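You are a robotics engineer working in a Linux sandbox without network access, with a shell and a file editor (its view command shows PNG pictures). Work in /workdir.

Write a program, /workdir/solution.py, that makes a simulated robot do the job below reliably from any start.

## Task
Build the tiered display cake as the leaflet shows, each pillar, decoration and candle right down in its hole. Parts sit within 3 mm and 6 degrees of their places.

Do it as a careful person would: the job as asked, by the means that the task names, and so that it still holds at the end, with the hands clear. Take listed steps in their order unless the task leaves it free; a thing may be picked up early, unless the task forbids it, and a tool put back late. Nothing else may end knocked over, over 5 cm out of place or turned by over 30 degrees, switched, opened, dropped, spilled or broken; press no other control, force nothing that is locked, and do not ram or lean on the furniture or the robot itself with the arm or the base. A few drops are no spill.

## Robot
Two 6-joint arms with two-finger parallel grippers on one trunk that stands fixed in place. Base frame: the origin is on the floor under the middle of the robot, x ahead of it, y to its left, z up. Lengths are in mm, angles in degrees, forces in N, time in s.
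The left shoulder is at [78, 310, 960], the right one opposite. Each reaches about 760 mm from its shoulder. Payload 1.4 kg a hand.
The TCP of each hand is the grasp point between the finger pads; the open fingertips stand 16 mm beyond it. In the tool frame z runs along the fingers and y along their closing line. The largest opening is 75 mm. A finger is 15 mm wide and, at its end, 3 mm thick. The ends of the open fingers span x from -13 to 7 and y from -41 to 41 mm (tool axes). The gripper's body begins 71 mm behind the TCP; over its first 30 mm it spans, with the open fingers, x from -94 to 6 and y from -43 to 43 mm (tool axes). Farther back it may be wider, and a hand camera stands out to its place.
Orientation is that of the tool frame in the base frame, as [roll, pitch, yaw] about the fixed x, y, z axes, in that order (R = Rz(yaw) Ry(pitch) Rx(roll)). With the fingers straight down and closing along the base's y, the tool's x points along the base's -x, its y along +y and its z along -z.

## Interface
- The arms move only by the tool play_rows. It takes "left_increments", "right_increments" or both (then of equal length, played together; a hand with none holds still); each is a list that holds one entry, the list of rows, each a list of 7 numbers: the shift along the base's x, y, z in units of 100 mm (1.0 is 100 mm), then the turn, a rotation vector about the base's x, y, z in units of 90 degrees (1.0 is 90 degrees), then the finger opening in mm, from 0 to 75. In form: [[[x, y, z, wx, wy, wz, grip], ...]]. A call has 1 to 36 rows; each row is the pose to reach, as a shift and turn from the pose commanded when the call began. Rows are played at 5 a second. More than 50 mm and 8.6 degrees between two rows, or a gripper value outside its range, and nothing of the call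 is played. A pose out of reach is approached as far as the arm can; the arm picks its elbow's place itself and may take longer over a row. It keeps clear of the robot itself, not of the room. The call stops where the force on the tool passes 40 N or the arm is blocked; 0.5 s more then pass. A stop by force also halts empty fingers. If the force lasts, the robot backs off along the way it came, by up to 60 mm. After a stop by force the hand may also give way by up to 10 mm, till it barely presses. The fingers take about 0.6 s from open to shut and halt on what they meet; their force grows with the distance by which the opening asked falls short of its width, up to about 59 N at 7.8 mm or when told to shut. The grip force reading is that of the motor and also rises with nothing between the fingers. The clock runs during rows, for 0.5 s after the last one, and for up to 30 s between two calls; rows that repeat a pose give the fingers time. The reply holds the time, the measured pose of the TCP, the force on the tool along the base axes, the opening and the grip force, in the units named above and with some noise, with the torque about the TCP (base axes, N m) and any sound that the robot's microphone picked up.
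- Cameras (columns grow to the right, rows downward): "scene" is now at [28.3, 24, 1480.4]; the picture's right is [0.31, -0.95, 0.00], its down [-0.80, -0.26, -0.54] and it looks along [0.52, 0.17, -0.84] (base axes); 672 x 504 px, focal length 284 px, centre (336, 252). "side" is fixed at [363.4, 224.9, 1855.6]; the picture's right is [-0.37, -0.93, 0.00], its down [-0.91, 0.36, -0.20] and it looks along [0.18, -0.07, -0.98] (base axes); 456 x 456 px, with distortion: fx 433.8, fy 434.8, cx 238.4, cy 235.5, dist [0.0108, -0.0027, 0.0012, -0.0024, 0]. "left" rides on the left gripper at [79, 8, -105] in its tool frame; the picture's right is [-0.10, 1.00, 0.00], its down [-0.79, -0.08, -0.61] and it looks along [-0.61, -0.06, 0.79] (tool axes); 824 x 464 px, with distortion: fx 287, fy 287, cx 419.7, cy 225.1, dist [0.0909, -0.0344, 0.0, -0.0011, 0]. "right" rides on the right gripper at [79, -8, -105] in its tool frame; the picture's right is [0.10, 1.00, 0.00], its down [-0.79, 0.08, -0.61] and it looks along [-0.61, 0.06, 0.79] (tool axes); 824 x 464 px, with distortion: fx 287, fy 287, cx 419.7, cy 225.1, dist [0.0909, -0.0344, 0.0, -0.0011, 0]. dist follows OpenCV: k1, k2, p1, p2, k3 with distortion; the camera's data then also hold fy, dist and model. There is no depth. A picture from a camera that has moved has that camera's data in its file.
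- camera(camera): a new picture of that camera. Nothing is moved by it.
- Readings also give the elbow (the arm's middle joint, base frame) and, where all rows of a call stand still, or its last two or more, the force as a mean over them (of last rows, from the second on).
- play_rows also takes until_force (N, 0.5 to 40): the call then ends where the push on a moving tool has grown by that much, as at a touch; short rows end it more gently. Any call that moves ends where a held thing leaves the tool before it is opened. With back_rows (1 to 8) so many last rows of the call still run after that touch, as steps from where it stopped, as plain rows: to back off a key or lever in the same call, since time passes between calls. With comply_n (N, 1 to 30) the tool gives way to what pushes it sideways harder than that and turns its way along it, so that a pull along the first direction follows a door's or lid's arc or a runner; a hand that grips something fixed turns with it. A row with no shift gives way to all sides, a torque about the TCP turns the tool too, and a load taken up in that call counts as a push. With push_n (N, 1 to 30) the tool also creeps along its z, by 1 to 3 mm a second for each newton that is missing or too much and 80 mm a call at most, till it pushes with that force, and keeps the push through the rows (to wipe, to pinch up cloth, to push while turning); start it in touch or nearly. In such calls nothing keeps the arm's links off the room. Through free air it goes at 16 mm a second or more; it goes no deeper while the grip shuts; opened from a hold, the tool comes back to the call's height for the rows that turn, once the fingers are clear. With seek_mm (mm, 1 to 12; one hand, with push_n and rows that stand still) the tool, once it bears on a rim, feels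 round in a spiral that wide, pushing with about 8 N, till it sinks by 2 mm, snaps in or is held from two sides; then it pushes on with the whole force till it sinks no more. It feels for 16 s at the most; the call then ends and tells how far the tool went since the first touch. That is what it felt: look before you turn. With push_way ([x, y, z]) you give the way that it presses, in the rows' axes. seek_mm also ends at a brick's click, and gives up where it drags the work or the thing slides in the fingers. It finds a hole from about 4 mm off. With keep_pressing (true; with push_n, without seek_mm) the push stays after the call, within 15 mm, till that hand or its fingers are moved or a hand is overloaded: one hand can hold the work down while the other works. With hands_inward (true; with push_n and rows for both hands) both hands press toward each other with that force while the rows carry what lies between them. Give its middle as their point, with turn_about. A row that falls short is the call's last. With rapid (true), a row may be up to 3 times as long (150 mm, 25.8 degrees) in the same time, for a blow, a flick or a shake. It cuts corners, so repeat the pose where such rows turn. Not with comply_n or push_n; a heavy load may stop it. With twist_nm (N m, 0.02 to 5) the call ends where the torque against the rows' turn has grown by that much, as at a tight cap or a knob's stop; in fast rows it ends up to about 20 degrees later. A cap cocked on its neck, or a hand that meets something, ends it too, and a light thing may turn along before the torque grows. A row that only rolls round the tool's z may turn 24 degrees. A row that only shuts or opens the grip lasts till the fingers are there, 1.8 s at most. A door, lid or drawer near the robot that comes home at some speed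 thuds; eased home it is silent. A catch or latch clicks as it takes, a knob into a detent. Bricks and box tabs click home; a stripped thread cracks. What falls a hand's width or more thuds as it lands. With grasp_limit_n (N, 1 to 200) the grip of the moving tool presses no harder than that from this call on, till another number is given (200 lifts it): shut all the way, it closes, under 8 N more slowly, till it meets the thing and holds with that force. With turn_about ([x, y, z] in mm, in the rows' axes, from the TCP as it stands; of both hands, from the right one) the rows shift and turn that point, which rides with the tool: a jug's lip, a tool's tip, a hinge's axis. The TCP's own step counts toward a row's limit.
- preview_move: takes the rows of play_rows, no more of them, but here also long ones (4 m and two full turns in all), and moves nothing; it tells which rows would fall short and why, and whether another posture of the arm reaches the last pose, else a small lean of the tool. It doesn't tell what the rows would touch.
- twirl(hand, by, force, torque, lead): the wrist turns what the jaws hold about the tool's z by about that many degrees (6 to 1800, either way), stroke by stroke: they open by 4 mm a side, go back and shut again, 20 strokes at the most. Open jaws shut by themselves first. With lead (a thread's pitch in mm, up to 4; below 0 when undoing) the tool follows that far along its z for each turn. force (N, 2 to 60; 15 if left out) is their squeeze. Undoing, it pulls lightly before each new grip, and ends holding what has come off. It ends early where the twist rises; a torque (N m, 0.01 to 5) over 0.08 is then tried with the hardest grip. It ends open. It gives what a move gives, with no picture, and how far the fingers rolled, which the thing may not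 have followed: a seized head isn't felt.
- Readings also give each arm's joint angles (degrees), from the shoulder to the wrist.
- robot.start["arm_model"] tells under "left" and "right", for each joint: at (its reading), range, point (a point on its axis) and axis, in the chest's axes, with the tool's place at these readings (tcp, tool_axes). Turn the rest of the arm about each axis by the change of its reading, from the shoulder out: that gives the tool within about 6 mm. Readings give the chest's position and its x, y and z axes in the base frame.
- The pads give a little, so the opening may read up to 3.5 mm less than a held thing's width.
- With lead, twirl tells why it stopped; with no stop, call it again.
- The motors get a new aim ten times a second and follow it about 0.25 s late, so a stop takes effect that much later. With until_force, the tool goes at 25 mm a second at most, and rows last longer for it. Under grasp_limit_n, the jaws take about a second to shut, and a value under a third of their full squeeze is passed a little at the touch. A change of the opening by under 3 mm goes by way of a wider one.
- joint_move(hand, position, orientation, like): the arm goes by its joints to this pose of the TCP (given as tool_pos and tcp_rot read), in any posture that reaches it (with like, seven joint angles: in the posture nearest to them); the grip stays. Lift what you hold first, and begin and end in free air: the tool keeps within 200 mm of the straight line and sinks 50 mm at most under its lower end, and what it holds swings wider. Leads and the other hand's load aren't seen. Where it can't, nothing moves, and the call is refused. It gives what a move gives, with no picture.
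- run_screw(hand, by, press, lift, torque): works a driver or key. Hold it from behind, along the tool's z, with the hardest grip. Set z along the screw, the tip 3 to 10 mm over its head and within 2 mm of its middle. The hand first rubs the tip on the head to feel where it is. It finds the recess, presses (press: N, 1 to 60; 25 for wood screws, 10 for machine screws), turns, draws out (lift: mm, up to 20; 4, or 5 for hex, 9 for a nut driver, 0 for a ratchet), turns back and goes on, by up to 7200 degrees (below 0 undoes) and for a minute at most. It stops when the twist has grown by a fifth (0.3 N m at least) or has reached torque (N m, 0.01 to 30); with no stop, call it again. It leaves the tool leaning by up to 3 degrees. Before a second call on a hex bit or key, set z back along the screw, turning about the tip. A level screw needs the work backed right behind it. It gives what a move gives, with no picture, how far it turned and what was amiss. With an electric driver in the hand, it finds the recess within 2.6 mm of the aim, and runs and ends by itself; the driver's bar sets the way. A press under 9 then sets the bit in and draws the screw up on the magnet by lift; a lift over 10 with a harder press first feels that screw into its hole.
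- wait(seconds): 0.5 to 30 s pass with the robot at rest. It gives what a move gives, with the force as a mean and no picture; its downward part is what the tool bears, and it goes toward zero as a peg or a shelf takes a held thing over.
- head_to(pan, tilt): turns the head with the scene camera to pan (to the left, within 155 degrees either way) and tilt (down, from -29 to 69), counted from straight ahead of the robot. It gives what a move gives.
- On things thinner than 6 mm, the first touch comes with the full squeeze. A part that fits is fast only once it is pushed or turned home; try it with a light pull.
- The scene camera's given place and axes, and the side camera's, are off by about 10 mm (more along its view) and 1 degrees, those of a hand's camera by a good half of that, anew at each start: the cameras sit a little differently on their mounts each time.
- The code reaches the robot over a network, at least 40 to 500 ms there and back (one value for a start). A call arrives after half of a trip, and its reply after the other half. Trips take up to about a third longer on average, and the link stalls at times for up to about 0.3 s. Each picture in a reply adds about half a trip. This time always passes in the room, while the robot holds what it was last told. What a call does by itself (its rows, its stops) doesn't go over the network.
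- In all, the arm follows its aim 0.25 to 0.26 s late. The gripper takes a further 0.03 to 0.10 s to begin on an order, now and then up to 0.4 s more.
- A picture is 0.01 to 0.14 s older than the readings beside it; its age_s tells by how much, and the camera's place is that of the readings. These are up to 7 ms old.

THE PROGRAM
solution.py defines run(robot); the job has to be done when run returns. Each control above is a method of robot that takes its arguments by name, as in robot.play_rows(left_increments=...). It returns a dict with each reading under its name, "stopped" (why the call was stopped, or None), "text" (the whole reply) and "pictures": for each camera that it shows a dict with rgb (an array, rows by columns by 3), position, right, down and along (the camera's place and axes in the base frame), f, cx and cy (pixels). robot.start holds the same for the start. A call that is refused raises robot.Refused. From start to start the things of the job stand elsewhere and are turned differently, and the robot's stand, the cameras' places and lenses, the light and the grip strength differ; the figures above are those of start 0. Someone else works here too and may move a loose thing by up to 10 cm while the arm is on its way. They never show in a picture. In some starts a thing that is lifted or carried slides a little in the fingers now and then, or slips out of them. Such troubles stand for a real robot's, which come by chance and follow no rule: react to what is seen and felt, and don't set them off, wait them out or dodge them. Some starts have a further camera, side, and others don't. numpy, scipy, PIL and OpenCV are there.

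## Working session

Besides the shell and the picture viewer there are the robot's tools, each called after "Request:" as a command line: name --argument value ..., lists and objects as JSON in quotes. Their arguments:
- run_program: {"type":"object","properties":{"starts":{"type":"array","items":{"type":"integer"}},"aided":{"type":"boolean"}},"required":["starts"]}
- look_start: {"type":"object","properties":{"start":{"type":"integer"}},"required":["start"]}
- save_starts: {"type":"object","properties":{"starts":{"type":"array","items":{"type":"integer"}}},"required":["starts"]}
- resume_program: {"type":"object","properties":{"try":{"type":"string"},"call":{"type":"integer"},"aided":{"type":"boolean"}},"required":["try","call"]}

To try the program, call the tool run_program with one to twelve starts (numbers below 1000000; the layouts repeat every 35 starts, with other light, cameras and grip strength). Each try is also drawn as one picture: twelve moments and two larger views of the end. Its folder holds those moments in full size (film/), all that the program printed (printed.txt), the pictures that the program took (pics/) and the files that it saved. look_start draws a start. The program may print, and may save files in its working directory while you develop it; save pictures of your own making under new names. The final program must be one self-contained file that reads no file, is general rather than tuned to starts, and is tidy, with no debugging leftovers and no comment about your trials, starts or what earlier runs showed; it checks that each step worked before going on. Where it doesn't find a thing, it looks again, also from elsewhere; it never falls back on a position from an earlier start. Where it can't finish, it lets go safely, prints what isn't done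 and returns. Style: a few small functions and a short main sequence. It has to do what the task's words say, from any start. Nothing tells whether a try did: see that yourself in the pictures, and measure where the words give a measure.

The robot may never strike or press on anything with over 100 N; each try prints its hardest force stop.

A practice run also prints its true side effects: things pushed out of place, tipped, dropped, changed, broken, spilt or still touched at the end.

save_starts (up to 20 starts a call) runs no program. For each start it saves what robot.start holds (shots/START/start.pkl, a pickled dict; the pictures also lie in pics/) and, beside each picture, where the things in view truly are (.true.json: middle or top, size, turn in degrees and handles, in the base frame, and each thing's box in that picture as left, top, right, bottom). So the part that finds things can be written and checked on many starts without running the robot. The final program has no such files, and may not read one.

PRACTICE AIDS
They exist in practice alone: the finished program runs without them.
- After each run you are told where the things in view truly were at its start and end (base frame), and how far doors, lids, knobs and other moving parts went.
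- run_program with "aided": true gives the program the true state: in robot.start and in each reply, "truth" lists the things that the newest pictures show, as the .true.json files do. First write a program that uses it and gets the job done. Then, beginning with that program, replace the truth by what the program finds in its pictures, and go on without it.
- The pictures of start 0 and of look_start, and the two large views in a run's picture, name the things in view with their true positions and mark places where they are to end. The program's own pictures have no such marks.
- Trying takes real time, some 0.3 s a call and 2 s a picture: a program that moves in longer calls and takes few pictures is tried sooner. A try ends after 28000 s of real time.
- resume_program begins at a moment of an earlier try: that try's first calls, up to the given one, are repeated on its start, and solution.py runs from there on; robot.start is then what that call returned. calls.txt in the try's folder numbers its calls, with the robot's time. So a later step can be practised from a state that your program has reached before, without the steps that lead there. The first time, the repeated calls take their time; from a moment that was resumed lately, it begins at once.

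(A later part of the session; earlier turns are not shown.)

```bash
cd /workdir; cat src/d_hand.py src/d_things.py src/e_kinematics.py src/e_room.py
```

```text
# ---------------------------------------------------------------- the hand
# In the tool frame; y counts outward from a finger's pad.

FINGER_BACK = [(6.1, 0, 15.8), (6.3, 2.6, 16), (6.4, 7.5, -11.3), (6.5, 23.5, -49.4)]
FINGER_PAD = [(6.1, 0, 15.8), (-4.7, 0, 16.2), (-16.6, 0, 2.1), (-44.6, 0, -37.8)]
FINGER_SOLIDS = [
    [(7, -0.4, 16.8), (7, 3.4, 16.8), (-5.3, -0.4, 16.8), (-5.3, 3.4, 16.8),
     (7, -0.4, -11.3), (7, 8.3, -11.3), (-27, -0.4, -11.3), (-27, 8.3, -11.3)],
    [(7, -0.4, -11.3), (7, 8.3, -11.3), (-27, -0.4, -11.3), (-27, 8.3, -11.3),
     (7, -0.4, -54), (7, 26.5, -54), (-59, -0.4, -54), (-59, 26.5, -54)],
    [(x, y, z) for x, z in ((7, -54), (-59, -54), (7, -71), (-94, -71)) for y in (-0.4, 26.5)]]
PALM = box_corners((-94, 9), (-50, 50), (-60, -105))
TIP = np.array([6.3, 0.0, 16.0])        # the lowest point of leaning fingers


def on_finger(points, side, gap):
    return (np.array(points, float) + (0, gap / 2, 0)) * (1, side, 1)


def finger_edges(gap):
    edges = []
    for side in (-1, 1):
        back, pad = on_finger(FINGER_BACK, side, gap), on_finger(FINGER_PAD, side, gap)
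        edges += [(back[0], back[1], (1, 0, 1))]
        edges += [(a, b, (0, side, 0)) for a, b in zip(back[1:], back[2:])]
        edges += [(a, b, (0, -side, 0)) for a, b in zip(pad, pad[1:])]
    return placed([Edges(edges, DARK, 1.0)])


def hand_solids(gap):
    return placed([Block(on_finger(solid, side, gap)) for solid in FINGER_SOLIDS for side in (-1, 1)] + [Block(PALM)])


def box_points(spans, spacing):
    """Points on the faces of a box."""
    points = box_corners(*(np.linspace(*span, 2 + int((span[1] - span[0]) / spacing)) for span in spans))
    return points[((points == points.min(0)) | (points == points.max(0))).any(1)]


def hand_points(gap, side):
    """Points on the fingers, the gripper's body and its camera."""
    finger = []
    for z in (16, 13, 10, 6, 2, -3, -8, -14, -20, -27, -35, -44, -53, -62):
        far = np.interp(z, (-71, -53, -37.8, 2.1, 16), (-94, -57, -44.6, -16.6, -4.7))
        thick = np.interp(z, (-53, -11.3, 16), (25, 7.5, 2.6))
        finger += [(x, y, z) for x in np.linspace(6.4, far, 5) for y in (0, thick)] + [(6.4, thick / 2, z)]
    y = 8 if side == 'left' else -8
    return np.vstack([on_finger(finger, 1, gap), on_finger(finger, -1, gap),
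                      box_points(((-97, 9), (-46, 46), (-101, -61)), 20),
                      box_points(((-77, -11), (-33, 33), (-200, -101)), 30),
                      box_points(((64, 98), (y - 17, y + 17), (-127, -91)), 14),
                      np.linspace((0, y, -135), (70, y, -115), 7)])


def camera_on_tool(picture, stated, gap):
    """The hand camera's true pose on the tool, from where it sees the open fingers."""
    shot, model = Shot(picture, stated), finger_edges(gap)
    fits = [fit(shot, model, pose(depth * stated[:3, 2]), spread(7, 0.5, 0.5), search=40,
                reaches=(14, 10, 7, 5, 3, 2, 2)) for depth in (0, -8, 8)]
    best = max(fits, key=lambda found: found.share)
    return inverse(best.frame) @ stated, best.share

# ---------------------------------------------------------------- the things
# A thing's origin is where it rests on its parent; a tier's or rack's is in the middle of its top.

TABLE_TOP = 740.0


@dataclass(eq=False)
class Kind:
    name: str
    model: list                     # what is seen of it
    solids: list                    # rounded prisms: half depth, half width, radius, bottom, top
    stand: float = 0.0              # height of its origin when it stands on the table
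    peg: float = 0.0                # how far it sinks into its place
    bore: float = 0.0               # the radius of its hole
    grip: float = 0.0               # height at which it is held
    width: float = 0.0              # its width there
    pinch: tuple = (-1, 0, 7)       # where that point lies in the tool frame
    period: float = 0.0             # the turn after which it looks the same; 0 if it is round
    squeeze: float = 18.0           # N
    weight: float = 0.0
    places: dict = field(default_factory=dict)      # where other kinds go in it
    repeats: tuple = ()             # the shifts after which it looks much the same

    @property
    def bottom(self):
        return min(solid[3] for solid in self.solids)

    @property
    def top(self):
        return max(solid[4] for solid in self.solids)


def round_about(radius, height=0.0, start=0.0):
    return [apply(upright(height * UP, start + turn), (radius, 0, 0)) for turn in (0, 90, 180, 270)]


def holes(places, radius):
    return [Ring((x, y, 0), radius, DARK) for x, y, _ in places]


def discs(*rows):
    return [(0, 0, *row) for row in rows]


def stem(long, colour):
    return Lathe([(-long, 0.8), (3.5 - long, 2.6), (0, 2.6)], colour, 1.0)


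def heart_shape():
    t = np.linspace(2 * np.pi, 0, 56, endpoint=False)
    across = 22 * np.sin(t) ** 3
    high = 31.6 + 1.375 * (13 * np.cos(t) - 5 * np.cos(2 * t) - 2 * np.cos(3 * t) - np.cos(4 * t))
    return [(Slab(np.c_[across, high], -3, 3, GOLD, 1.5), pose(turn=np.ones(3) * 120 / np.sqrt(3)))]


def rack(name, height, places):
    corners = [(55, -125), (55, 125), (-55, 125), (-55, -125)]
    shapes = [Slab(corners, -height, 0, WOOD, 4), Block(box_corners((-55, 55), (-125, 125), (-height, 0)))]
    shapes += [hole for part, spots in places.items() for hole in holes(spots, part.bore)]
    return Kind(name, placed(shapes), [(55, 125, 0, -height, 0)], stand=height, period=360, places=places,
                repeats=(pose((0, -50, 0)), pose((0, 50, 0))))


BELL = Kind('bell', placed([Lathe([(0, 16.6), (2, 16.6), (8, 12.3), (24, 10.6), (29.2, 8.7), (32, 2.5), (34, 2.5),
                                   (37, 3.8), (41.5, 1.5)], GOLD), stem(23.5, GOLD)]),
            discs((3, -24, 0), (16.6, 0, 5), (12.3, 5, 30), (4, 30, 42)), peg=24, bore=3.8, grip=22, width=22)
PILLAR = Kind('pillar', placed([Lathe([(-32, 2.2), (-26, 5), (0, 5), (0, 11.5), (3.8, 11.5), (8, 8.4), (47.5, 8.4),
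                                       (55, 11.5), (60, 11.5)], WHITE), Ring((0, 0, 60), 6.8, DARK)]),
              discs((5, -32, 0), (11.5, 0, 6), (8.4, 6, 51), (11.5, 51, 60)), peg=32, bore=5.8, grip=54, width=22.5)
ROSE = Kind('rose', placed([Lathe([(0, 7.6), (4, 13.1), (10, 15.2), (17.3, 16.5), (17.5, 11.5), (21, 11.3), (23.5, 5)],
                                  RED, 2.2), stem(23.5, GREEN)]),
            discs((3, -24, 0), (15.5, 0, 18), (10, 18, 23)), peg=24, bore=3.8, grip=14, width=30, pinch=(1, 0, 10))
CANDLE = Kind('candle', placed([Lathe([(0, 4), (63, 4), (66, 1.5)], PURPLE)]),
              discs((4, 0, 68)), peg=10, bore=4.7, grip=52, width=8)
HOLDER = Kind('candle holder', placed([Lathe([(0, 7.4), (11, 9), (14, 9)], TEAL), stem(16, TEAL)]),
              discs((3, -16, 0), (9, 0, 14)), peg=16, bore=3.6, grip=12, width=17, pinch=(2.5, 0, 11),
              places={CANDLE: [(0, 0, 4)]})
HEART = Kind('heart', heart_shape() + placed([Lathe([(0, 7.4), (2.5, 7.4)], GOLD), stem(20, GOLD)]),
             discs((3, -20, 0), (7.4, 0, 22)) + [(0, 19, 3, 22, 48)], peg=20, bore=3.8, grip=37, width=44, period=180)
SMALL_TIER = Kind('small tier', placed([Lathe([(-34.4, 28), (-2.4, 28), (0, 25.6)], LIGHT, 2.5),
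                                        Ring((0, 0, -34.4), 28, PINK, UP, 2.5),
                                        Lathe([(-42.8, 28.2), (-34.4, 28.2)], PINK, 2.5), *holes([(0, 0, 0)], 3.8)]),
                  discs((28, -45, 0)), stand=45, peg=30, grip=-8, width=56, pinch=(1, 0, 11), squeeze=25, weight=0.3,
                  places={HEART: [(0, 0, 0)]})
PINK_TIER = Kind('pink tier', placed([Lathe([(-53, 58), (-2.4, 58), (0, 55.6)], PINK, 3),
                                      Lathe([(0, 6.5), (28, 6.5), (30, 5)], (-0.3, 1, 0.3)),
                                      Lathe([(-60, 67.5), (-58, 67.5)], LIGHT, 6), *holes(round_about(43), 3.6)]),
                 discs((53, -73.4, -61), (68, -61, -56), (58, -56, 0), (6.5, 0, 30)), stand=73.4, peg=12.4, grip=18,
                 width=13, period=90, squeeze=45, weight=1.4, places={HOLDER: round_about(43), SMALL_TIER: [(0, 0, 45)]})
LARGE_TIER = Kind('large tier', placed([Lathe([(-49.2, 97), (-2.3, 97), (0, 94.7)], LIGHT, 5),
                                        Ring((0, 0, -49.2), 97.3, PINK, UP, 5),
                                        Lathe([(-63.8, 97.3), (-49.2, 97.3)], PINK, 5),
                                        Ring((0, 0, -70.8), 118, LIGHT, None, 8),
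                                        *holes([(0, 0, 0), *round_about(76)], 4), *holes(round_about(46.7, 0, 45), 6.1)]),
                  discs((118, -82, -70), (98, -70, 0)), stand=82, period=90,
                  places={BELL: [(0, 0, 0)], PILLAR: round_about(46.7, 0, 45), ROSE: round_about(76),
                          PINK_TIER: [(0, 0, 121)]})
HIGH_RACK = rack('high rack', 42, {PILLAR: [(28, y, 0) for y in (-50, 0, 50, 100)],
                                   ROSE: [(-28, y, 0) for y in (-50, 0, 50, 100)], BELL: [(-28, -100, 0)]})
LOW_RACK = rack('low rack', 26, {CANDLE: [(28, y, -20) for y in (50, 0, -50, -100)],
                                 HOLDER: [(-28, y, 0) for y in (50, 0, -50, -100)], HEART: [(0, 100, 0)]})


class Thing:
    """A thing stands on the table, or rides on its parent: another thing or a hand."""

    def __init__(self, kind, frame=np.eye(4), parent=None):
        self.kind, self.parent, self.children = kind, None, []
        self.source = None          # the parent and the pose that it was taken from
        self.put(frame, parent)

    @property
    def frame(self):
        return self.parent.frame @ self.local if self.parent else self.local

    @property
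    def root(self):
        return self.lineage()[-1]

    @property
    def sunk(self):
        """How far it has to be lifted to come free."""
        return max(self.kind.peg, -self.local[2, 3]) if self.parent else 0.0

    def put(self, frame, parent):
        if self.parent:
            self.parent.children.remove(self)
        if parent:
            parent.children.append(self)
        self.parent = parent
        self.correct(frame)

    def family(self, but=()):
        return [self] + [member for child in self.children if child not in but for member in child.family(but)]

    def lineage(self):
        return [self] + (self.parent.lineage() if self.parent else [])

    def correct(self, frame):
        self.local = inverse(self.parent.frame) @ frame if self.parent else frame


def model_of(things, seen_from=np.eye(4)):
    return [entry for thing in things for entry in moved(thing.kind.model, inverse(seen_from) @ thing.frame)]


def full_rack(kind):
    result = Thing(kind)
    for part, places in kind.places.items():
        for place in places:
            Thing(part, pose(place), result)
    return result


# ---------------------------------------------------------------- kinematics
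# Joints: swing, shoulder, elbow, wrist pitch, wrist yaw, roll.

UPPER_ARM, FOREARM, WRIST_LINK, SHOULDER_OFFSET = 264.0, 252.3, 74.0, 20.0
LOWEST, HIGHEST = np.array([[-150, -90, 8, -71, -85, -115], [150, 100, 152, 99, 85, 115]])
WRIST_IN_TOOL = np.array([-44.0, 0.0, -166.4])


def arm_joints(base, tool, bias=0):
    """The joint angles for a tool pose, and how far the arm is from its limits there."""
    wrist, (x, y, z) = apply(tool, WRIST_IN_TOOL) - base, tool[:3, :3].T
    swing = np.arctan2(wrist[1], wrist[0])
    ahead, across = np.array([[np.cos(swing), np.sin(swing), 0], [-np.sin(swing), np.cos(swing), 0]])
    pitch = np.arctan2(z @ ahead, z[2]) % (2 * np.pi)
    out = wrist @ ahead - SHOULDER_OFFSET - WRIST_LINK * np.sin(pitch)
    high = wrist[2] - WRIST_LINK * np.cos(pitch)
    span = np.hypot(out, high)
    elbow = np.arccos(np.clip((span ** 2 - UPPER_ARM ** 2 - FOREARM ** 2) / (2 * UPPER_ARM * FOREARM), -1, 0.99))
    shoulder = np.arctan2(out, high) - np.arctan2(FOREARM * np.sin(elbow), UPPER_ARM + FOREARM * np.cos(elbow))
    unrolled = ahead * np.cos(pitch) - UP * np.sin(pitch)
    joints = np.degrees([swing, shoulder, elbow, pitch - shoulder - elbow, np.arcsin(np.clip(z @ across, -1, 1)),
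                         np.arctan2(-unrolled @ y, unrolled @ x)]) - bias
    wrist_spare = np.minimum(joints - LOWEST, HIGHEST - joints)[3:].min() - 2
    return joints, min(UPPER_ARM + FOREARM - span, 3 * (HIGHEST[2] - joints[2]), 3 * wrist_spare)


def arm_tool(base, joints):
    """The tool pose for these joint angles."""
    frame = upright(base, joints[0]) @ pose((SHOULDER_OFFSET, 0, 0))
    for angle, link in zip(joints[1:4], (UPPER_ARM, FOREARM, WRIST_LINK)):
        frame = frame @ pose(turn=(0, angle, 0)) @ pose((0, 0, link))
    return frame @ pose(turn=(-joints[4], 0, 0)) @ pose(turn=(0, 0, joints[5])) @ pose(-WRIST_IN_TOOL)


def link_points(base, joints):
    """Points along the middle of the forearm and the wrist."""
    pitch = np.radians(np.cumsum(joints[1:4]))
    links = np.c_[np.sin(pitch), np.zeros(3), np.cos(pitch)] * [[UPPER_ARM], [FOREARM], [WRIST_LINK]]
    elbow, end, wrist = apply(upright(base, joints[0]), links.cumsum(0) + (SHOULDER_OFFSET, 0, 0))
    return np.vstack([np.linspace(elbow, end, 6), wrist])


# ---------------------------------------------------------------- room to move

TRUNK = np.eye(4), [(45, 170, 40, 600, 1500), (160, 160, 10, 0, 835)]


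def solids_of(things):
    return [(inverse(thing.frame), thing.kind.solids) for thing in things]


def clouds(frames, points):
    return np.array([apply(frame, points) for frame in frames])


def clearance(cloud, solids, most=30.0, floor=TABLE_TOP):
    """For each set of points, its least distance from the table and the solids."""
    least, square = np.minimum(cloud[..., 2].min(1) - floor, most), (cloud ** 2).sum(-1)
    for back, prisms in solids:
        bound = max(length((depth + radius, width + radius, max(-low, high))) for depth, width, radius, low, high in prisms)
        middle = origin(inverse(back))
        which, near = np.nonzero(square - 2 * cloud @ middle + middle @ middle < (bound + most) ** 2)
        x, y, z = apply(back, cloud[which, near]).T
        for depth, width, radius, low, high in prisms:
            x_out, y_out = abs(x) - depth, abs(y) - width
            out = np.hypot(x_out.clip(0), y_out.clip(0)) + np.maximum(x_out, y_out).clip(max=0) - radius
            over = np.maximum(low - z, z - high)
            np.minimum.at(least, which, np.hypot(out.clip(0), over.clip(0)) + np.maximum(out, over).clip(max=0))
    return least
```

```bash
cd /workdir; cat src/f_arm.py src/g_world.py
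```

```text
# ---------------------------------------------------------------- the arms

FRICTION = np.array([0.25, 0.9, 0.7, 0.55, 0.48, 0.37])     # how far each joint trails its command
SHAKE = FRICTION * (1, 1, -1, 1, 1, 1)                      # frees every joint but hardly moves the tool
STIFFNESS = np.array([80, 80, 80, 10, 10, 10])              # N m for each radian that it trails
GREATEST_ERROR = np.array([38, 38, 18, 6, 6, 6])            # of the tool's pose, once the bias is known
MOST_ROWS = 36


class Trouble(Exception):
    """A step did not work."""


class Lost(Trouble):
    """A thing is not where it was."""

    def __init__(self, thing, how='is not where it was'):
        super().__init__(f'the {thing.kind.name} {how}')
        self.thing = thing


class Fallen(Trouble):
    """A part is neither in the hand nor in its place."""

    def __init__(self, part):
        super().__init__(f'a {part.kind.name} has fallen')
        self.part = part


def plain_numbers(values):
    return np.asarray(values, float).tolist()


def straight_path(start, goal, pace=25.0, turn=4.5):
    step = step_between(start, goal)
    count = int(max(1, np.ceil(length(step[:3]) / pace), np.ceil(length(step[3:]) / turn)))
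    return [nudged(start, step * (k + 1) / count) for k in range(count)]


class Arm:
    """One arm. Its frame is the tool's true pose: the reading, freed from the joints' bias and corrected by sight."""

    def __init__(self, robot, side):
        self.robot, self.side, self.children = robot, side, []
        self.base = np.array([60.0, 300.0 if side == 'left' else -300.0, 960.0])
        self.read(robot.start)
        self.command, self.opening, self.first_angles = self.reading, 75.0, self.angles
        self.set_bias(np.zeros(6))
        self.leeway = 3 * GREATEST_ERROR
        self.camera = self.mount = inverse(self.reading) @ camera_pose(robot.start['pictures'][side])

    def read(self, reply):
        self.reading = pose(reply[f'{self.side}_tool_pos'])
        self.reading[:3, :3] = Rotation.from_euler('xyz', reply[f'{self.side}_tcp_rot'], degrees=True).as_matrix()
        self.angles, self.gap = arm_joints(self.base, self.reading)[0], reply[f'{self.side}_finger_gap']

    def set_bias(self, bias):
        """Starts afresh from this bias; the tool's place was read right in the arm's first posture."""
        read, true = (origin(arm_tool(self.base, self.first_angles + each)) for each in (0, bias))
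        self.bias, self.twist = bias, np.eye(4)
        self.offset = self.datum = (read - true) * (1, 1, 0)

    @property
    def unbiased(self):
        return arm_tool(self.base, self.angles + self.bias) @ inverse(arm_tool(self.base, self.angles)) @ self.reading

    @property
    def frame(self):
        return shifted(self.unbiased @ self.twist, self.offset)

    def lineage(self):
        return [self]

    def error(self, frame):
        """By how much the readings err if the tool truly has this pose."""
        turn = step_between(np.eye(4), inverse(self.unbiased) @ frame)[3:]
        return np.r_[origin(frame) - origin(self.unbiased) - self.datum, turn]

    def may_be_at(self, frame):
        return (abs(self.error(frame)) < self.leeway).all()

    def correct(self, frame):
        error = np.clip(self.error(frame), -self.leeway, self.leeway)
        self.offset, self.twist = self.datum + error[:3], pose(turn=error[3:])

    def solve(self, goal):
        """The joint angles for a true pose, as they are read and as they truly stand, and the slack of both."""
        read, read_slack = arm_joints(self.base, shifted(goal, -self.offset) @ self.twist.T, self.bias)
        true, true_slack = arm_joints(self.base, goal)
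        return read, true, min(read_slack, true_slack)

    def joints(self, goal):
        read, true, _ = self.solve(goal)
        return np.clip(read - true + np.clip(true, LOWEST, HIGHEST), LOWEST, HIGHEST)

    def slack(self, goal):
        return self.solve(goal)[2]

    def bent(self, goal, least):
        """Whether the elbow keeps this much of a bend at the goal."""
        return min(joints[2] for joints in self.solve(goal)[:2]) > least

    def tipped(self, goal, pivot):
        """The goal, tipped toward the shoulder about a point by the few degrees that it takes to reach it."""
        axis = unit(np.cross(pivot - self.base, UP))
        frames = [pose(pivot, tilt * axis) @ pose(-pivot) @ goal for tilt in np.arange(0, 4.1, 0.5)]
        return next((frame for frame in frames if self.bent(frame, 13)), frames[-1])

    def frame_at(self, joints):
        return shifted(arm_tool(self.base, joints + self.bias) @ self.twist, self.offset)

    def play(self, postures, **options):
        """Commands these joint angles in turn; tells whether all of them were played."""
        commands = [self.command]
        for joints in postures:
            commands += straight_path(commands[-1], arm_tool(self.base, np.clip(joints, LOWEST - 2, HIGHEST + 2)), 48, 8.4)
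        for first in range(1, len(commands), MOST_ROWS):
            part = commands[first:first + MOST_ROWS]
            rows = [plain_numbers([*step_between(self.command, goal) / np.repeat([100, 90], 3), self.opening])
                    for goal in part]
            reply = self.robot.play_rows(**{f'{self.side}_increments': [rows]}, **options)
            self.read(reply)
            self.reply = reply
            played = not (reply['stopped'] or 'short by' in reply['text'])
            self.command = part[-1] if played else self.reading
            self.check_hold()
            if not played:
                return False
        return True

    def check_hold(self):
        if self.children and self.gap < 2.5:
            part = self.children[0]
            part.put(part.frame, None)
            raise Fallen(part)

    def give(self, joints, force):
        """How far the joints yield when the fingertips exert this force."""
        tips = np.array([apply(arm_tool(self.base, joints + turn), TIP) for turn in np.vstack([np.zeros(6), np.eye(6)])])
        return np.degrees(np.degrees((tips[1:] - tips[0]) @ force / 1000) / STIFFNESS)

    def lead(self, joints, force=np.zeros(3)):
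        """How far the joints' command has to be ahead of them, to bear the load and to exert this force."""
        force = force + UP * sum(thing.kind.weight for thing in self.children)
        return self.give(joints, force) if force.any() else np.zeros(6)

    def follow(self, path, force=np.zeros(3)):
        """Takes the tool through these poses, leading each joint by its friction and by its give."""
        last, postures = self.joints(self.frame), []
        drag = np.clip(arm_joints(self.base, self.command)[0] - last - self.lead(last), -FRICTION, FRICTION)
        for goal in path:
            joints = self.joints(goal)
            drag = np.where(abs(joints - last) > 0.03, np.sign(joints - last) * FRICTION, drag)
            postures.append(joints + drag + self.lead(joints, force))
            last = joints
        return self.play(postures + postures[-1:])

    def move(self, goal, pace=25.0):
        return self.follow(straight_path(self.frame, goal, pace))

    def settle(self, goal, within=0.9, tries=3):
        """Brings the tool exactly to a pose nearby, with a fading shake that lets the joints slip."""
        count = 28 if within < 1.5 else 10
        swings = np.r_[np.linspace(2.1, 0.2, count) * (-1) ** np.arange(count), 0, 0]
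        joints = self.joints(goal)
        for _ in range(tries):
            self.play(joints + self.lead(joints) + np.outer(swings, SHAKE))
            miss = step_between(self.frame_at(joints), self.frame)
            size = length(miss[:3])
            self.command = nudged(self.command, miss * min(np.clip(size / 4, 0.35, 0.9), 12 / (size + 0.1)))
            LOG('   settle', miss)
            if length(miss[:3] * (1, 1, 0.4)) < within:
                break

    def drift(self, point):
        """How far a point of the tool strays sideways for each millimetre of a dip."""
        out = (point - self.base) * (1, 1, 0)
        return unit(out) * (point[2] - self.base[2]) / (length(out) - SHOULDER_OFFSET)

    def dip(self, depth):
        """Lowers the tool by the shoulder alone, so that no other joint slips."""
        joints = arm_joints(self.base, self.command)[0]
        angle = np.degrees(depth / length((origin(self.frame) - self.base)[:2])) + FRICTION[1]
        self.play([joints + (0, turn, 0, 0, 0, 0) for turn in np.r_[np.linspace(0.5, angle, 6), angle]])

    def grip(self, opening, **options):
        self.opening = float(np.clip(opening, 0, 75))
        self.play([arm_joints(self.base, self.command)[0]] * 3, **options)

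    def picture(self):
        """A picture taken with the arm at rest."""
        for _ in range(3):
            picture = self.robot.camera(camera=self.side)['pictures'][self.side]
            if length(picture['position'] - origin(self.reading @ self.mount)) < 2.5:
                break
            LOG('NOTE moving', picture['position'] - origin(self.reading @ self.mount))
            self.read(self.robot.wait(seconds=0.7))
        return picture

    def look(self):
        picture = self.picture()
        return Shot(picture, self.frame @ self.camera)

    def clouds(self, frames, gap=None):
        """Points on the arm, the hand and what it holds (with a gap given: the empty hand), at these tool poses."""
        held = [apply(thing.local, circle(12) * (radius + depth, radius + width, 0) + z * UP)
                for thing in self.children for depth, width, radius, *heights in thing.kind.solids for z in heights]
        hand = hand_points(gap, self.side) if gap else np.vstack([hand_points(self.gap, self.side), *held])
        skin = 42 * np.vstack([circle(6), -UP])
        links = [(link_points(self.base, self.joints(frame))[:, None] + skin).reshape(-1, 3) for frame in frames]
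        return np.concatenate([clouds(frames, hand), links], 1)

    def solids(self, frame=None):
        """The arm, as something for the other one to keep away from."""
        frame = self.frame if frame is None else frame
        links = [(pose(-point), discs((45, -45, 45))) for point in link_points(self.base, self.joints(frame))]
        return links + [(inverse(frame), [(0, 30, 25, -60, 20)]),
                        (inverse(frame @ pose((-40, 0, 0))), [(20, 5, 45, -200, -40)]),
                        (inverse(frame @ pose((55, 0, 0))), [(25, 0, 28, -140, -85)])]


# ---------------------------------------------------------------- the scene

GOOD_SHARE, FAIR_SHARE = 0.45, 0.35


class World:
    """The two arms and all that is known to stand on the table."""

    def __init__(self, robot):
        self.robot = robot
        self.left, self.right = self.arms = Arm(robot, 'left'), Arm(robot, 'right')
        self.cake = Thing(LARGE_TIER)
        self.things = []

    def other(self, arm):
        return self.right if arm is self.left else self.left

    def held(self):
        return self.left.children + self.right.children

    def standing(self, but=()):
        """All things that no hand holds."""
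        return [member for thing in self.things if not thing.parent for member in thing.family() if member not in but]

    def screens(self, seen):
        """All that may hide these things."""
        hands = [entry for arm in self.arms for entry in moved(hand_solids(arm.gap), arm.frame)]
        return hands + model_of([thing for thing in self.held() + self.standing() if thing not in seen])


def own_model(thing):
    return model_of(thing.family(), thing.frame)


def find_on_table(world, shot, thing, centres, yaws=(0,)):
    """Searches the squares round these centres; tells whether the thing is there."""
    frames = [upright((x, y, TABLE_TOP + thing.kind.stand), yaw) for x, y in centres for yaw in yaws]
    found = search(shot, own_model(thing), frames, spread((8, 8, 2), 0.5, 8), world.screens(thing.family()))
    if thing.kind.period == 90:
        found = fit_turn(shot, own_model(thing), found.frame, spread(3, 1, 4), world.screens(thing.family()), 45)
    LOG('find', thing.kind.name, origin(found.frame), yaw_of(found.frame), found.share, found.count)
    if found.share < 0.5:
        return False
    thing.put(upright((*origin(found.frame)[:2], TABLE_TOP + thing.kind.stand), yaw_of(found.frame)), None)
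    return True


def agree(world, arm, shot, thing, slip, turn, leading=True):
    """Brings the thing, the arm and the arm's picture into agreement; tells whether they do agree.

    The thing stands level at a known height, which corrects the arm. Where it is on
    the table is taken from a leading arm, while a helping arm is itself corrected.
    """
    guess, model, screens = thing.frame, own_model(thing), world.screens(thing.family())
    free = spread((slip + 2, slip + 2, 0), 0, turn + 1) * leading
    own = spread((0.1, 0.1, slip / 2 + 2), slip / 6 + 1, 0.05) if leading else spread(slip, slip / 4, slip / 3)
    doubt = free + carried(own, arm.frame, guess)
    found = fit_widely(shot, model, guess, doubt, screens, 7 * slip)
    for start in [found.frame @ shift for shift in thing.kind.repeats if slip >= 10]:
        other = fit(shot, model, guess, doubt, screens, start=start)
        LOG('   repeat', found.worth, other.worth)
        if other.worth > found.worth + 0.03:
            found = other
    if turn > 5 and thing.kind.period == 90:
        found = fit_turn(shot, model, found.frame, doubt, screens, min(45, 2 * turn))
    LOG('  sight', arm.side, thing.kind.name, step_between(guess, found.frame), 'share %.2f' % found.share, found.count)
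    if found.share < 0.6: SEEN(shot, moved(model, found.frame), screens, thing.kind.name, found.frame)
    if found.share < GOOD_SHARE or found.count < 50:
        return False
    settled = nudged(guess, free @ np.linalg.solve(doubt, step_between(guess, found.frame)))
    camera = settled @ inverse(found.frame) @ shot.frame
    if not arm.may_be_at(camera @ inverse(arm.camera)):
        LOG('NOTE implausible', arm.error(camera @ inverse(arm.camera)))
        return False
    thing.put(settled, None)
    arm.correct(camera @ inverse(arm.camera))
    shot.frame = camera
    return True


def find_nearby(world, shot, thing):
    centres = origin(thing.frame)[:2] + box_corners((-80, 80), (-80, 80), [0])[:, :2]
    turns = range(-40, 41, 10) if thing.kind.period == 360 else (0,)
    return find_on_table(world, shot, thing, centres, np.add(turns, yaw_of(thing.frame)))


def sight(world, arm, thing, slip, turn):
    """A picture that agrees with a thing on the table."""
    shot = arm.look()
    if not agree(world, arm, shot, thing, slip, turn):
        raise Lost(thing)
    return shot


def find_again(world, arm, thing, lean=25):
    """Looks for a thing round where it was, from several sides if need be."""
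    last_seen = thing.frame
    for side in (0, 35, -35):
        travel(world, arm, above(world, arm, lookout(arm, origin(last_seen), side, lean), 0, 0))
        shot = arm.look()
        if agree(world, arm, shot, thing, 10, 25) or find_nearby(world, shot, thing) and agree(world, arm, shot, thing, 8, 25):
            return
        thing.put(last_seen, None)
    raise Trouble(f'the {thing.kind.name} was not found again')


def adjust(world, shots, things, doubts, reaches=(7, 5, 3.5, 2.5, 2)):
    """Corrects arms and things all at once, each within its doubt, till the things fit all the arms' pictures.

    Tells for each arm and thing which points of the visible outline lie on edges.
    """
    prior = block_diag(*map(np.linalg.inv, doubts.values()))
    gone = np.zeros(len(prior))
    for reach in reaches:
        evidence, rows = {}, []
        for (arm, shot), thing in product(shots.items(), things):
            shot.frame, members = arm.frame @ arm.camera, thing.family(but=things)
            seen = evidence[arm, thing] = Evidence(shot, model_of(members), world.screens(members), reach)
            signs = [(body in thing.lineage()) - (body is arm) for body in doubts]
            rows.append(np.hstack([sign * seen.jacobian(body.frame) for sign, body in zip(signs, doubts)]))
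        step = robust_step(evidence.values(), np.vstack(rows), prior, -gone, reach)
        gone += step
        for body, nudge in zip(doubts, step.reshape(-1, 6)):
            body.correct(nudged(body.frame, nudge))
    if len(doubts) == 1: return {key: seen.matches() for key, seen in evidence.items()}  # DEV
    for body, nudge in zip(doubts, gone.reshape(-1, 6)): LOG('    moved', getattr(body, 'side', None) or body.kind.name, nudge)
    LOG('  adjust', *['%s/%s %.2f(%d)' % (a.side[0], t.kind.name, e.matches().sum() / max(1, len(e.points)), len(e.points)) for (a, t), e in evidence.items()])
    for shot in shots.values(): SEEN(shot, model_of([m for t in things for m in t.family(but=things)]), world.screens([m for t in things for m in t.family()]), things[-1].kind.name, things[-1].frame)
    return {key: seen.matches() for key, seen in evidence.items()}


def refuted(matches, share=FAIR_SHARE):
    return len(matches) >= 20 and matches.mean() < share


def lookout(arm, place, side, lean):
    """A pose from which the hand's camera sees a place from above and afar."""
    heading = bearing(place - arm.base) + side
    eye = apply(upright((*place[:2], TABLE_TOP + 50), heading) @ pose(turn=(0, 62 - 0.7 * lean, 0)), (-410, 0, 0))
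    return via(arm, tool_pose(eye, heading, lean) @ pose(-origin(arm.camera)), 0, 0)


# ---------------------------------------------------------------- travelling

def pulled_in(arm, frame, by):
    return shifted(frame, -by * unit((origin(frame) - arm.base) * (1, 1, 0)))


def via(arm, frame, height, back):
    """A pose within reach, above this one and drawn back toward the shoulder."""
    frame = pulled_in(arm, shifted(frame, UP * max(0, height - frame[2, 3])), back)
    for _ in range(30):
        if arm.bent(frame, 14):
            break
        frame = pulled_in(arm, frame, 5)
    return arm.frame_at(arm.joints(frame))


def joint_path(arm, start, goal):
    first, last = arm.joints(start), arm.joints(goal)
    count = len(straight_path(start, goal)) + 1
    return [arm.frame_at(joints) for joints in np.linspace(first, last, count + 1)[1:]]


def obstacles(world, arm):
    return solids_of(world.standing()) + world.other(arm).solids() + [TRUNK]


def above(world, arm, frame, rise, back):
    """The first pose, from this far above the given one upward, where the arm is well clear of everything."""
    frames = [via(arm, frame, frame[2, 3] + more, back) for more in range(rise, rise + 200, 20)]
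    return frames[clearance(arm.clouds(frames), obstacles(world, arm), 25).argmax()]


def travel(world, arm, goal, margin=18.0):
    """Takes the hand to a pose on the lowest way that is clear."""
    solids, start = obstacles(world, arm), arm.frame
    ends = clearance(arm.clouds([start, goal]), solids)
    best, low = None, min(start[2, 3], goal[2, 3])
    for rise, back in sorted(product(range(0, 330, 30), (0, 60, 130)), key=sum):
        first, second = via(arm, start, low + rise, back), via(arm, goal, low + rise, back)
        path = straight_path(start, first) + joint_path(arm, first, second) + straight_path(second, goal)
        path = [arm.frame_at(arm.joints(frame)) for frame in path]
        away = np.array([[length(origin(frame) - origin(end)) for end in (start, goal)] for frame in path])
        spare = (clearance(arm.clouds(path), solids) - np.minimum((ends - 3 + away / 12).min(1), margin)).min()
        if best is None or spare > best[0]:
            best = spare, path
        if spare >= 0:
            break
    LOG('  travel', arm.side, origin(goal), 'rise', rise, back, 'spare %.1f' % best[0], ends, len(best[1]))
    if ends[1] < -2 or best[0] < -8 or not arm.follow(best[1]):
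        raise Trouble(f'the {arm.side} hand found no free way')


def resting_pose(arm):
    sign = np.sign(arm.base[1])
    return tool_pose(arm.base + (170, sign * 230, 90), sign * 50, 25)


def rest(world, arm):
    if length(origin(arm.frame) - origin(resting_pose(arm))) > 40:
        travel(world, arm, resting_pose(arm))


def calibrate(arm):
    """Finds the hand's camera on its mount, with the fingers against the bare wall."""
    stated, best = arm.camera, 0.0
    for lean, height in ((70, 140), (85, 200), (45, 100)):
        arm.move(tool_pose(arm.base + (430, np.sign(arm.base[1]) * 120, height), 0, lean))
        camera, share = camera_on_tool(arm.picture(), stated, 75)
        LOG('calib', arm.side, share, step_between(stated, camera))
        if share > best:
            arm.camera, best = camera, share
        if best > 0.85:
            return


def find_bias(world, arm, cake):
    """Finds how far the wrist's joints stand from their readings, from how the level cake looks at several leans."""
    sightings = []

    def misfit(wrist):
        tilts = [arm_tool(arm.base, angles + np.r_[0, 0, 0, wrist])[2, :3] - up for angles, up in sightings]
        return np.r_[np.degrees(np.ravel(tilts)), wrist / 10]

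    for lean in (25, 55, 15):
        find_again(world, arm, cake, lean)
        sightings.append((arm.angles, arm.frame[2, :3]))
        found = least_squares(misfit, np.zeros(3), loss='soft_l1')
        arm.set_bias(np.r_[0, 0, 0, found.x])
        LOG('BIAS', arm.side, found.x, found.fun[:-3], origin(cake.frame), yaw_of(cake.frame))
    find_again(world, arm, cake)
    arm.leeway = GREATEST_ERROR
    LOG('BIAS end', arm.side, origin(cake.frame), yaw_of(cake.frame), arm.offset, step_between(np.eye(4), arm.twist)[3:])


def table_margin(shot, cake):
    """How far in front of the cake's middle the table begins."""
    front, across = np.arange(130.0, 340), cake[1] + np.arange(-250.0, 200, 5)
    colours = shot.colours(shot.project(box_corners(cake[0] - front, across, [TABLE_TOP])).reshape(len(front), -1, 2))
    return front[2 + abs(colours[4:] - colours[:-4]).sum(-1).clip(0, 30).mean(1).argmax()]


def survey(world, things):
    """Finds the things with the head's camera, from several sides if need be."""
    table = list(product((440, 600, 760), range(-320, 700, 160)))
    for pan, tilt in ((15, 52), (35, 48), (-8, 50), (15, 40)):
        world.robot.head_to(pan=pan, tilt=tilt)
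        picture = world.robot.camera(camera='scene')['pictures']['scene']
        shot = Shot(picture, camera_pose(picture))
        for thing in things:
            yaws = range(-30, 31, 10) if thing.kind.period == 360 else (0,)
            if thing not in world.things and find_on_table(world, shot, thing, table, yaws):
                world.things.append(thing)
        if all(thing in world.things for thing in things):
            return shot
    raise Trouble('not found: ' + ', '.join(thing.kind.name for thing in things if thing not in world.things))
```

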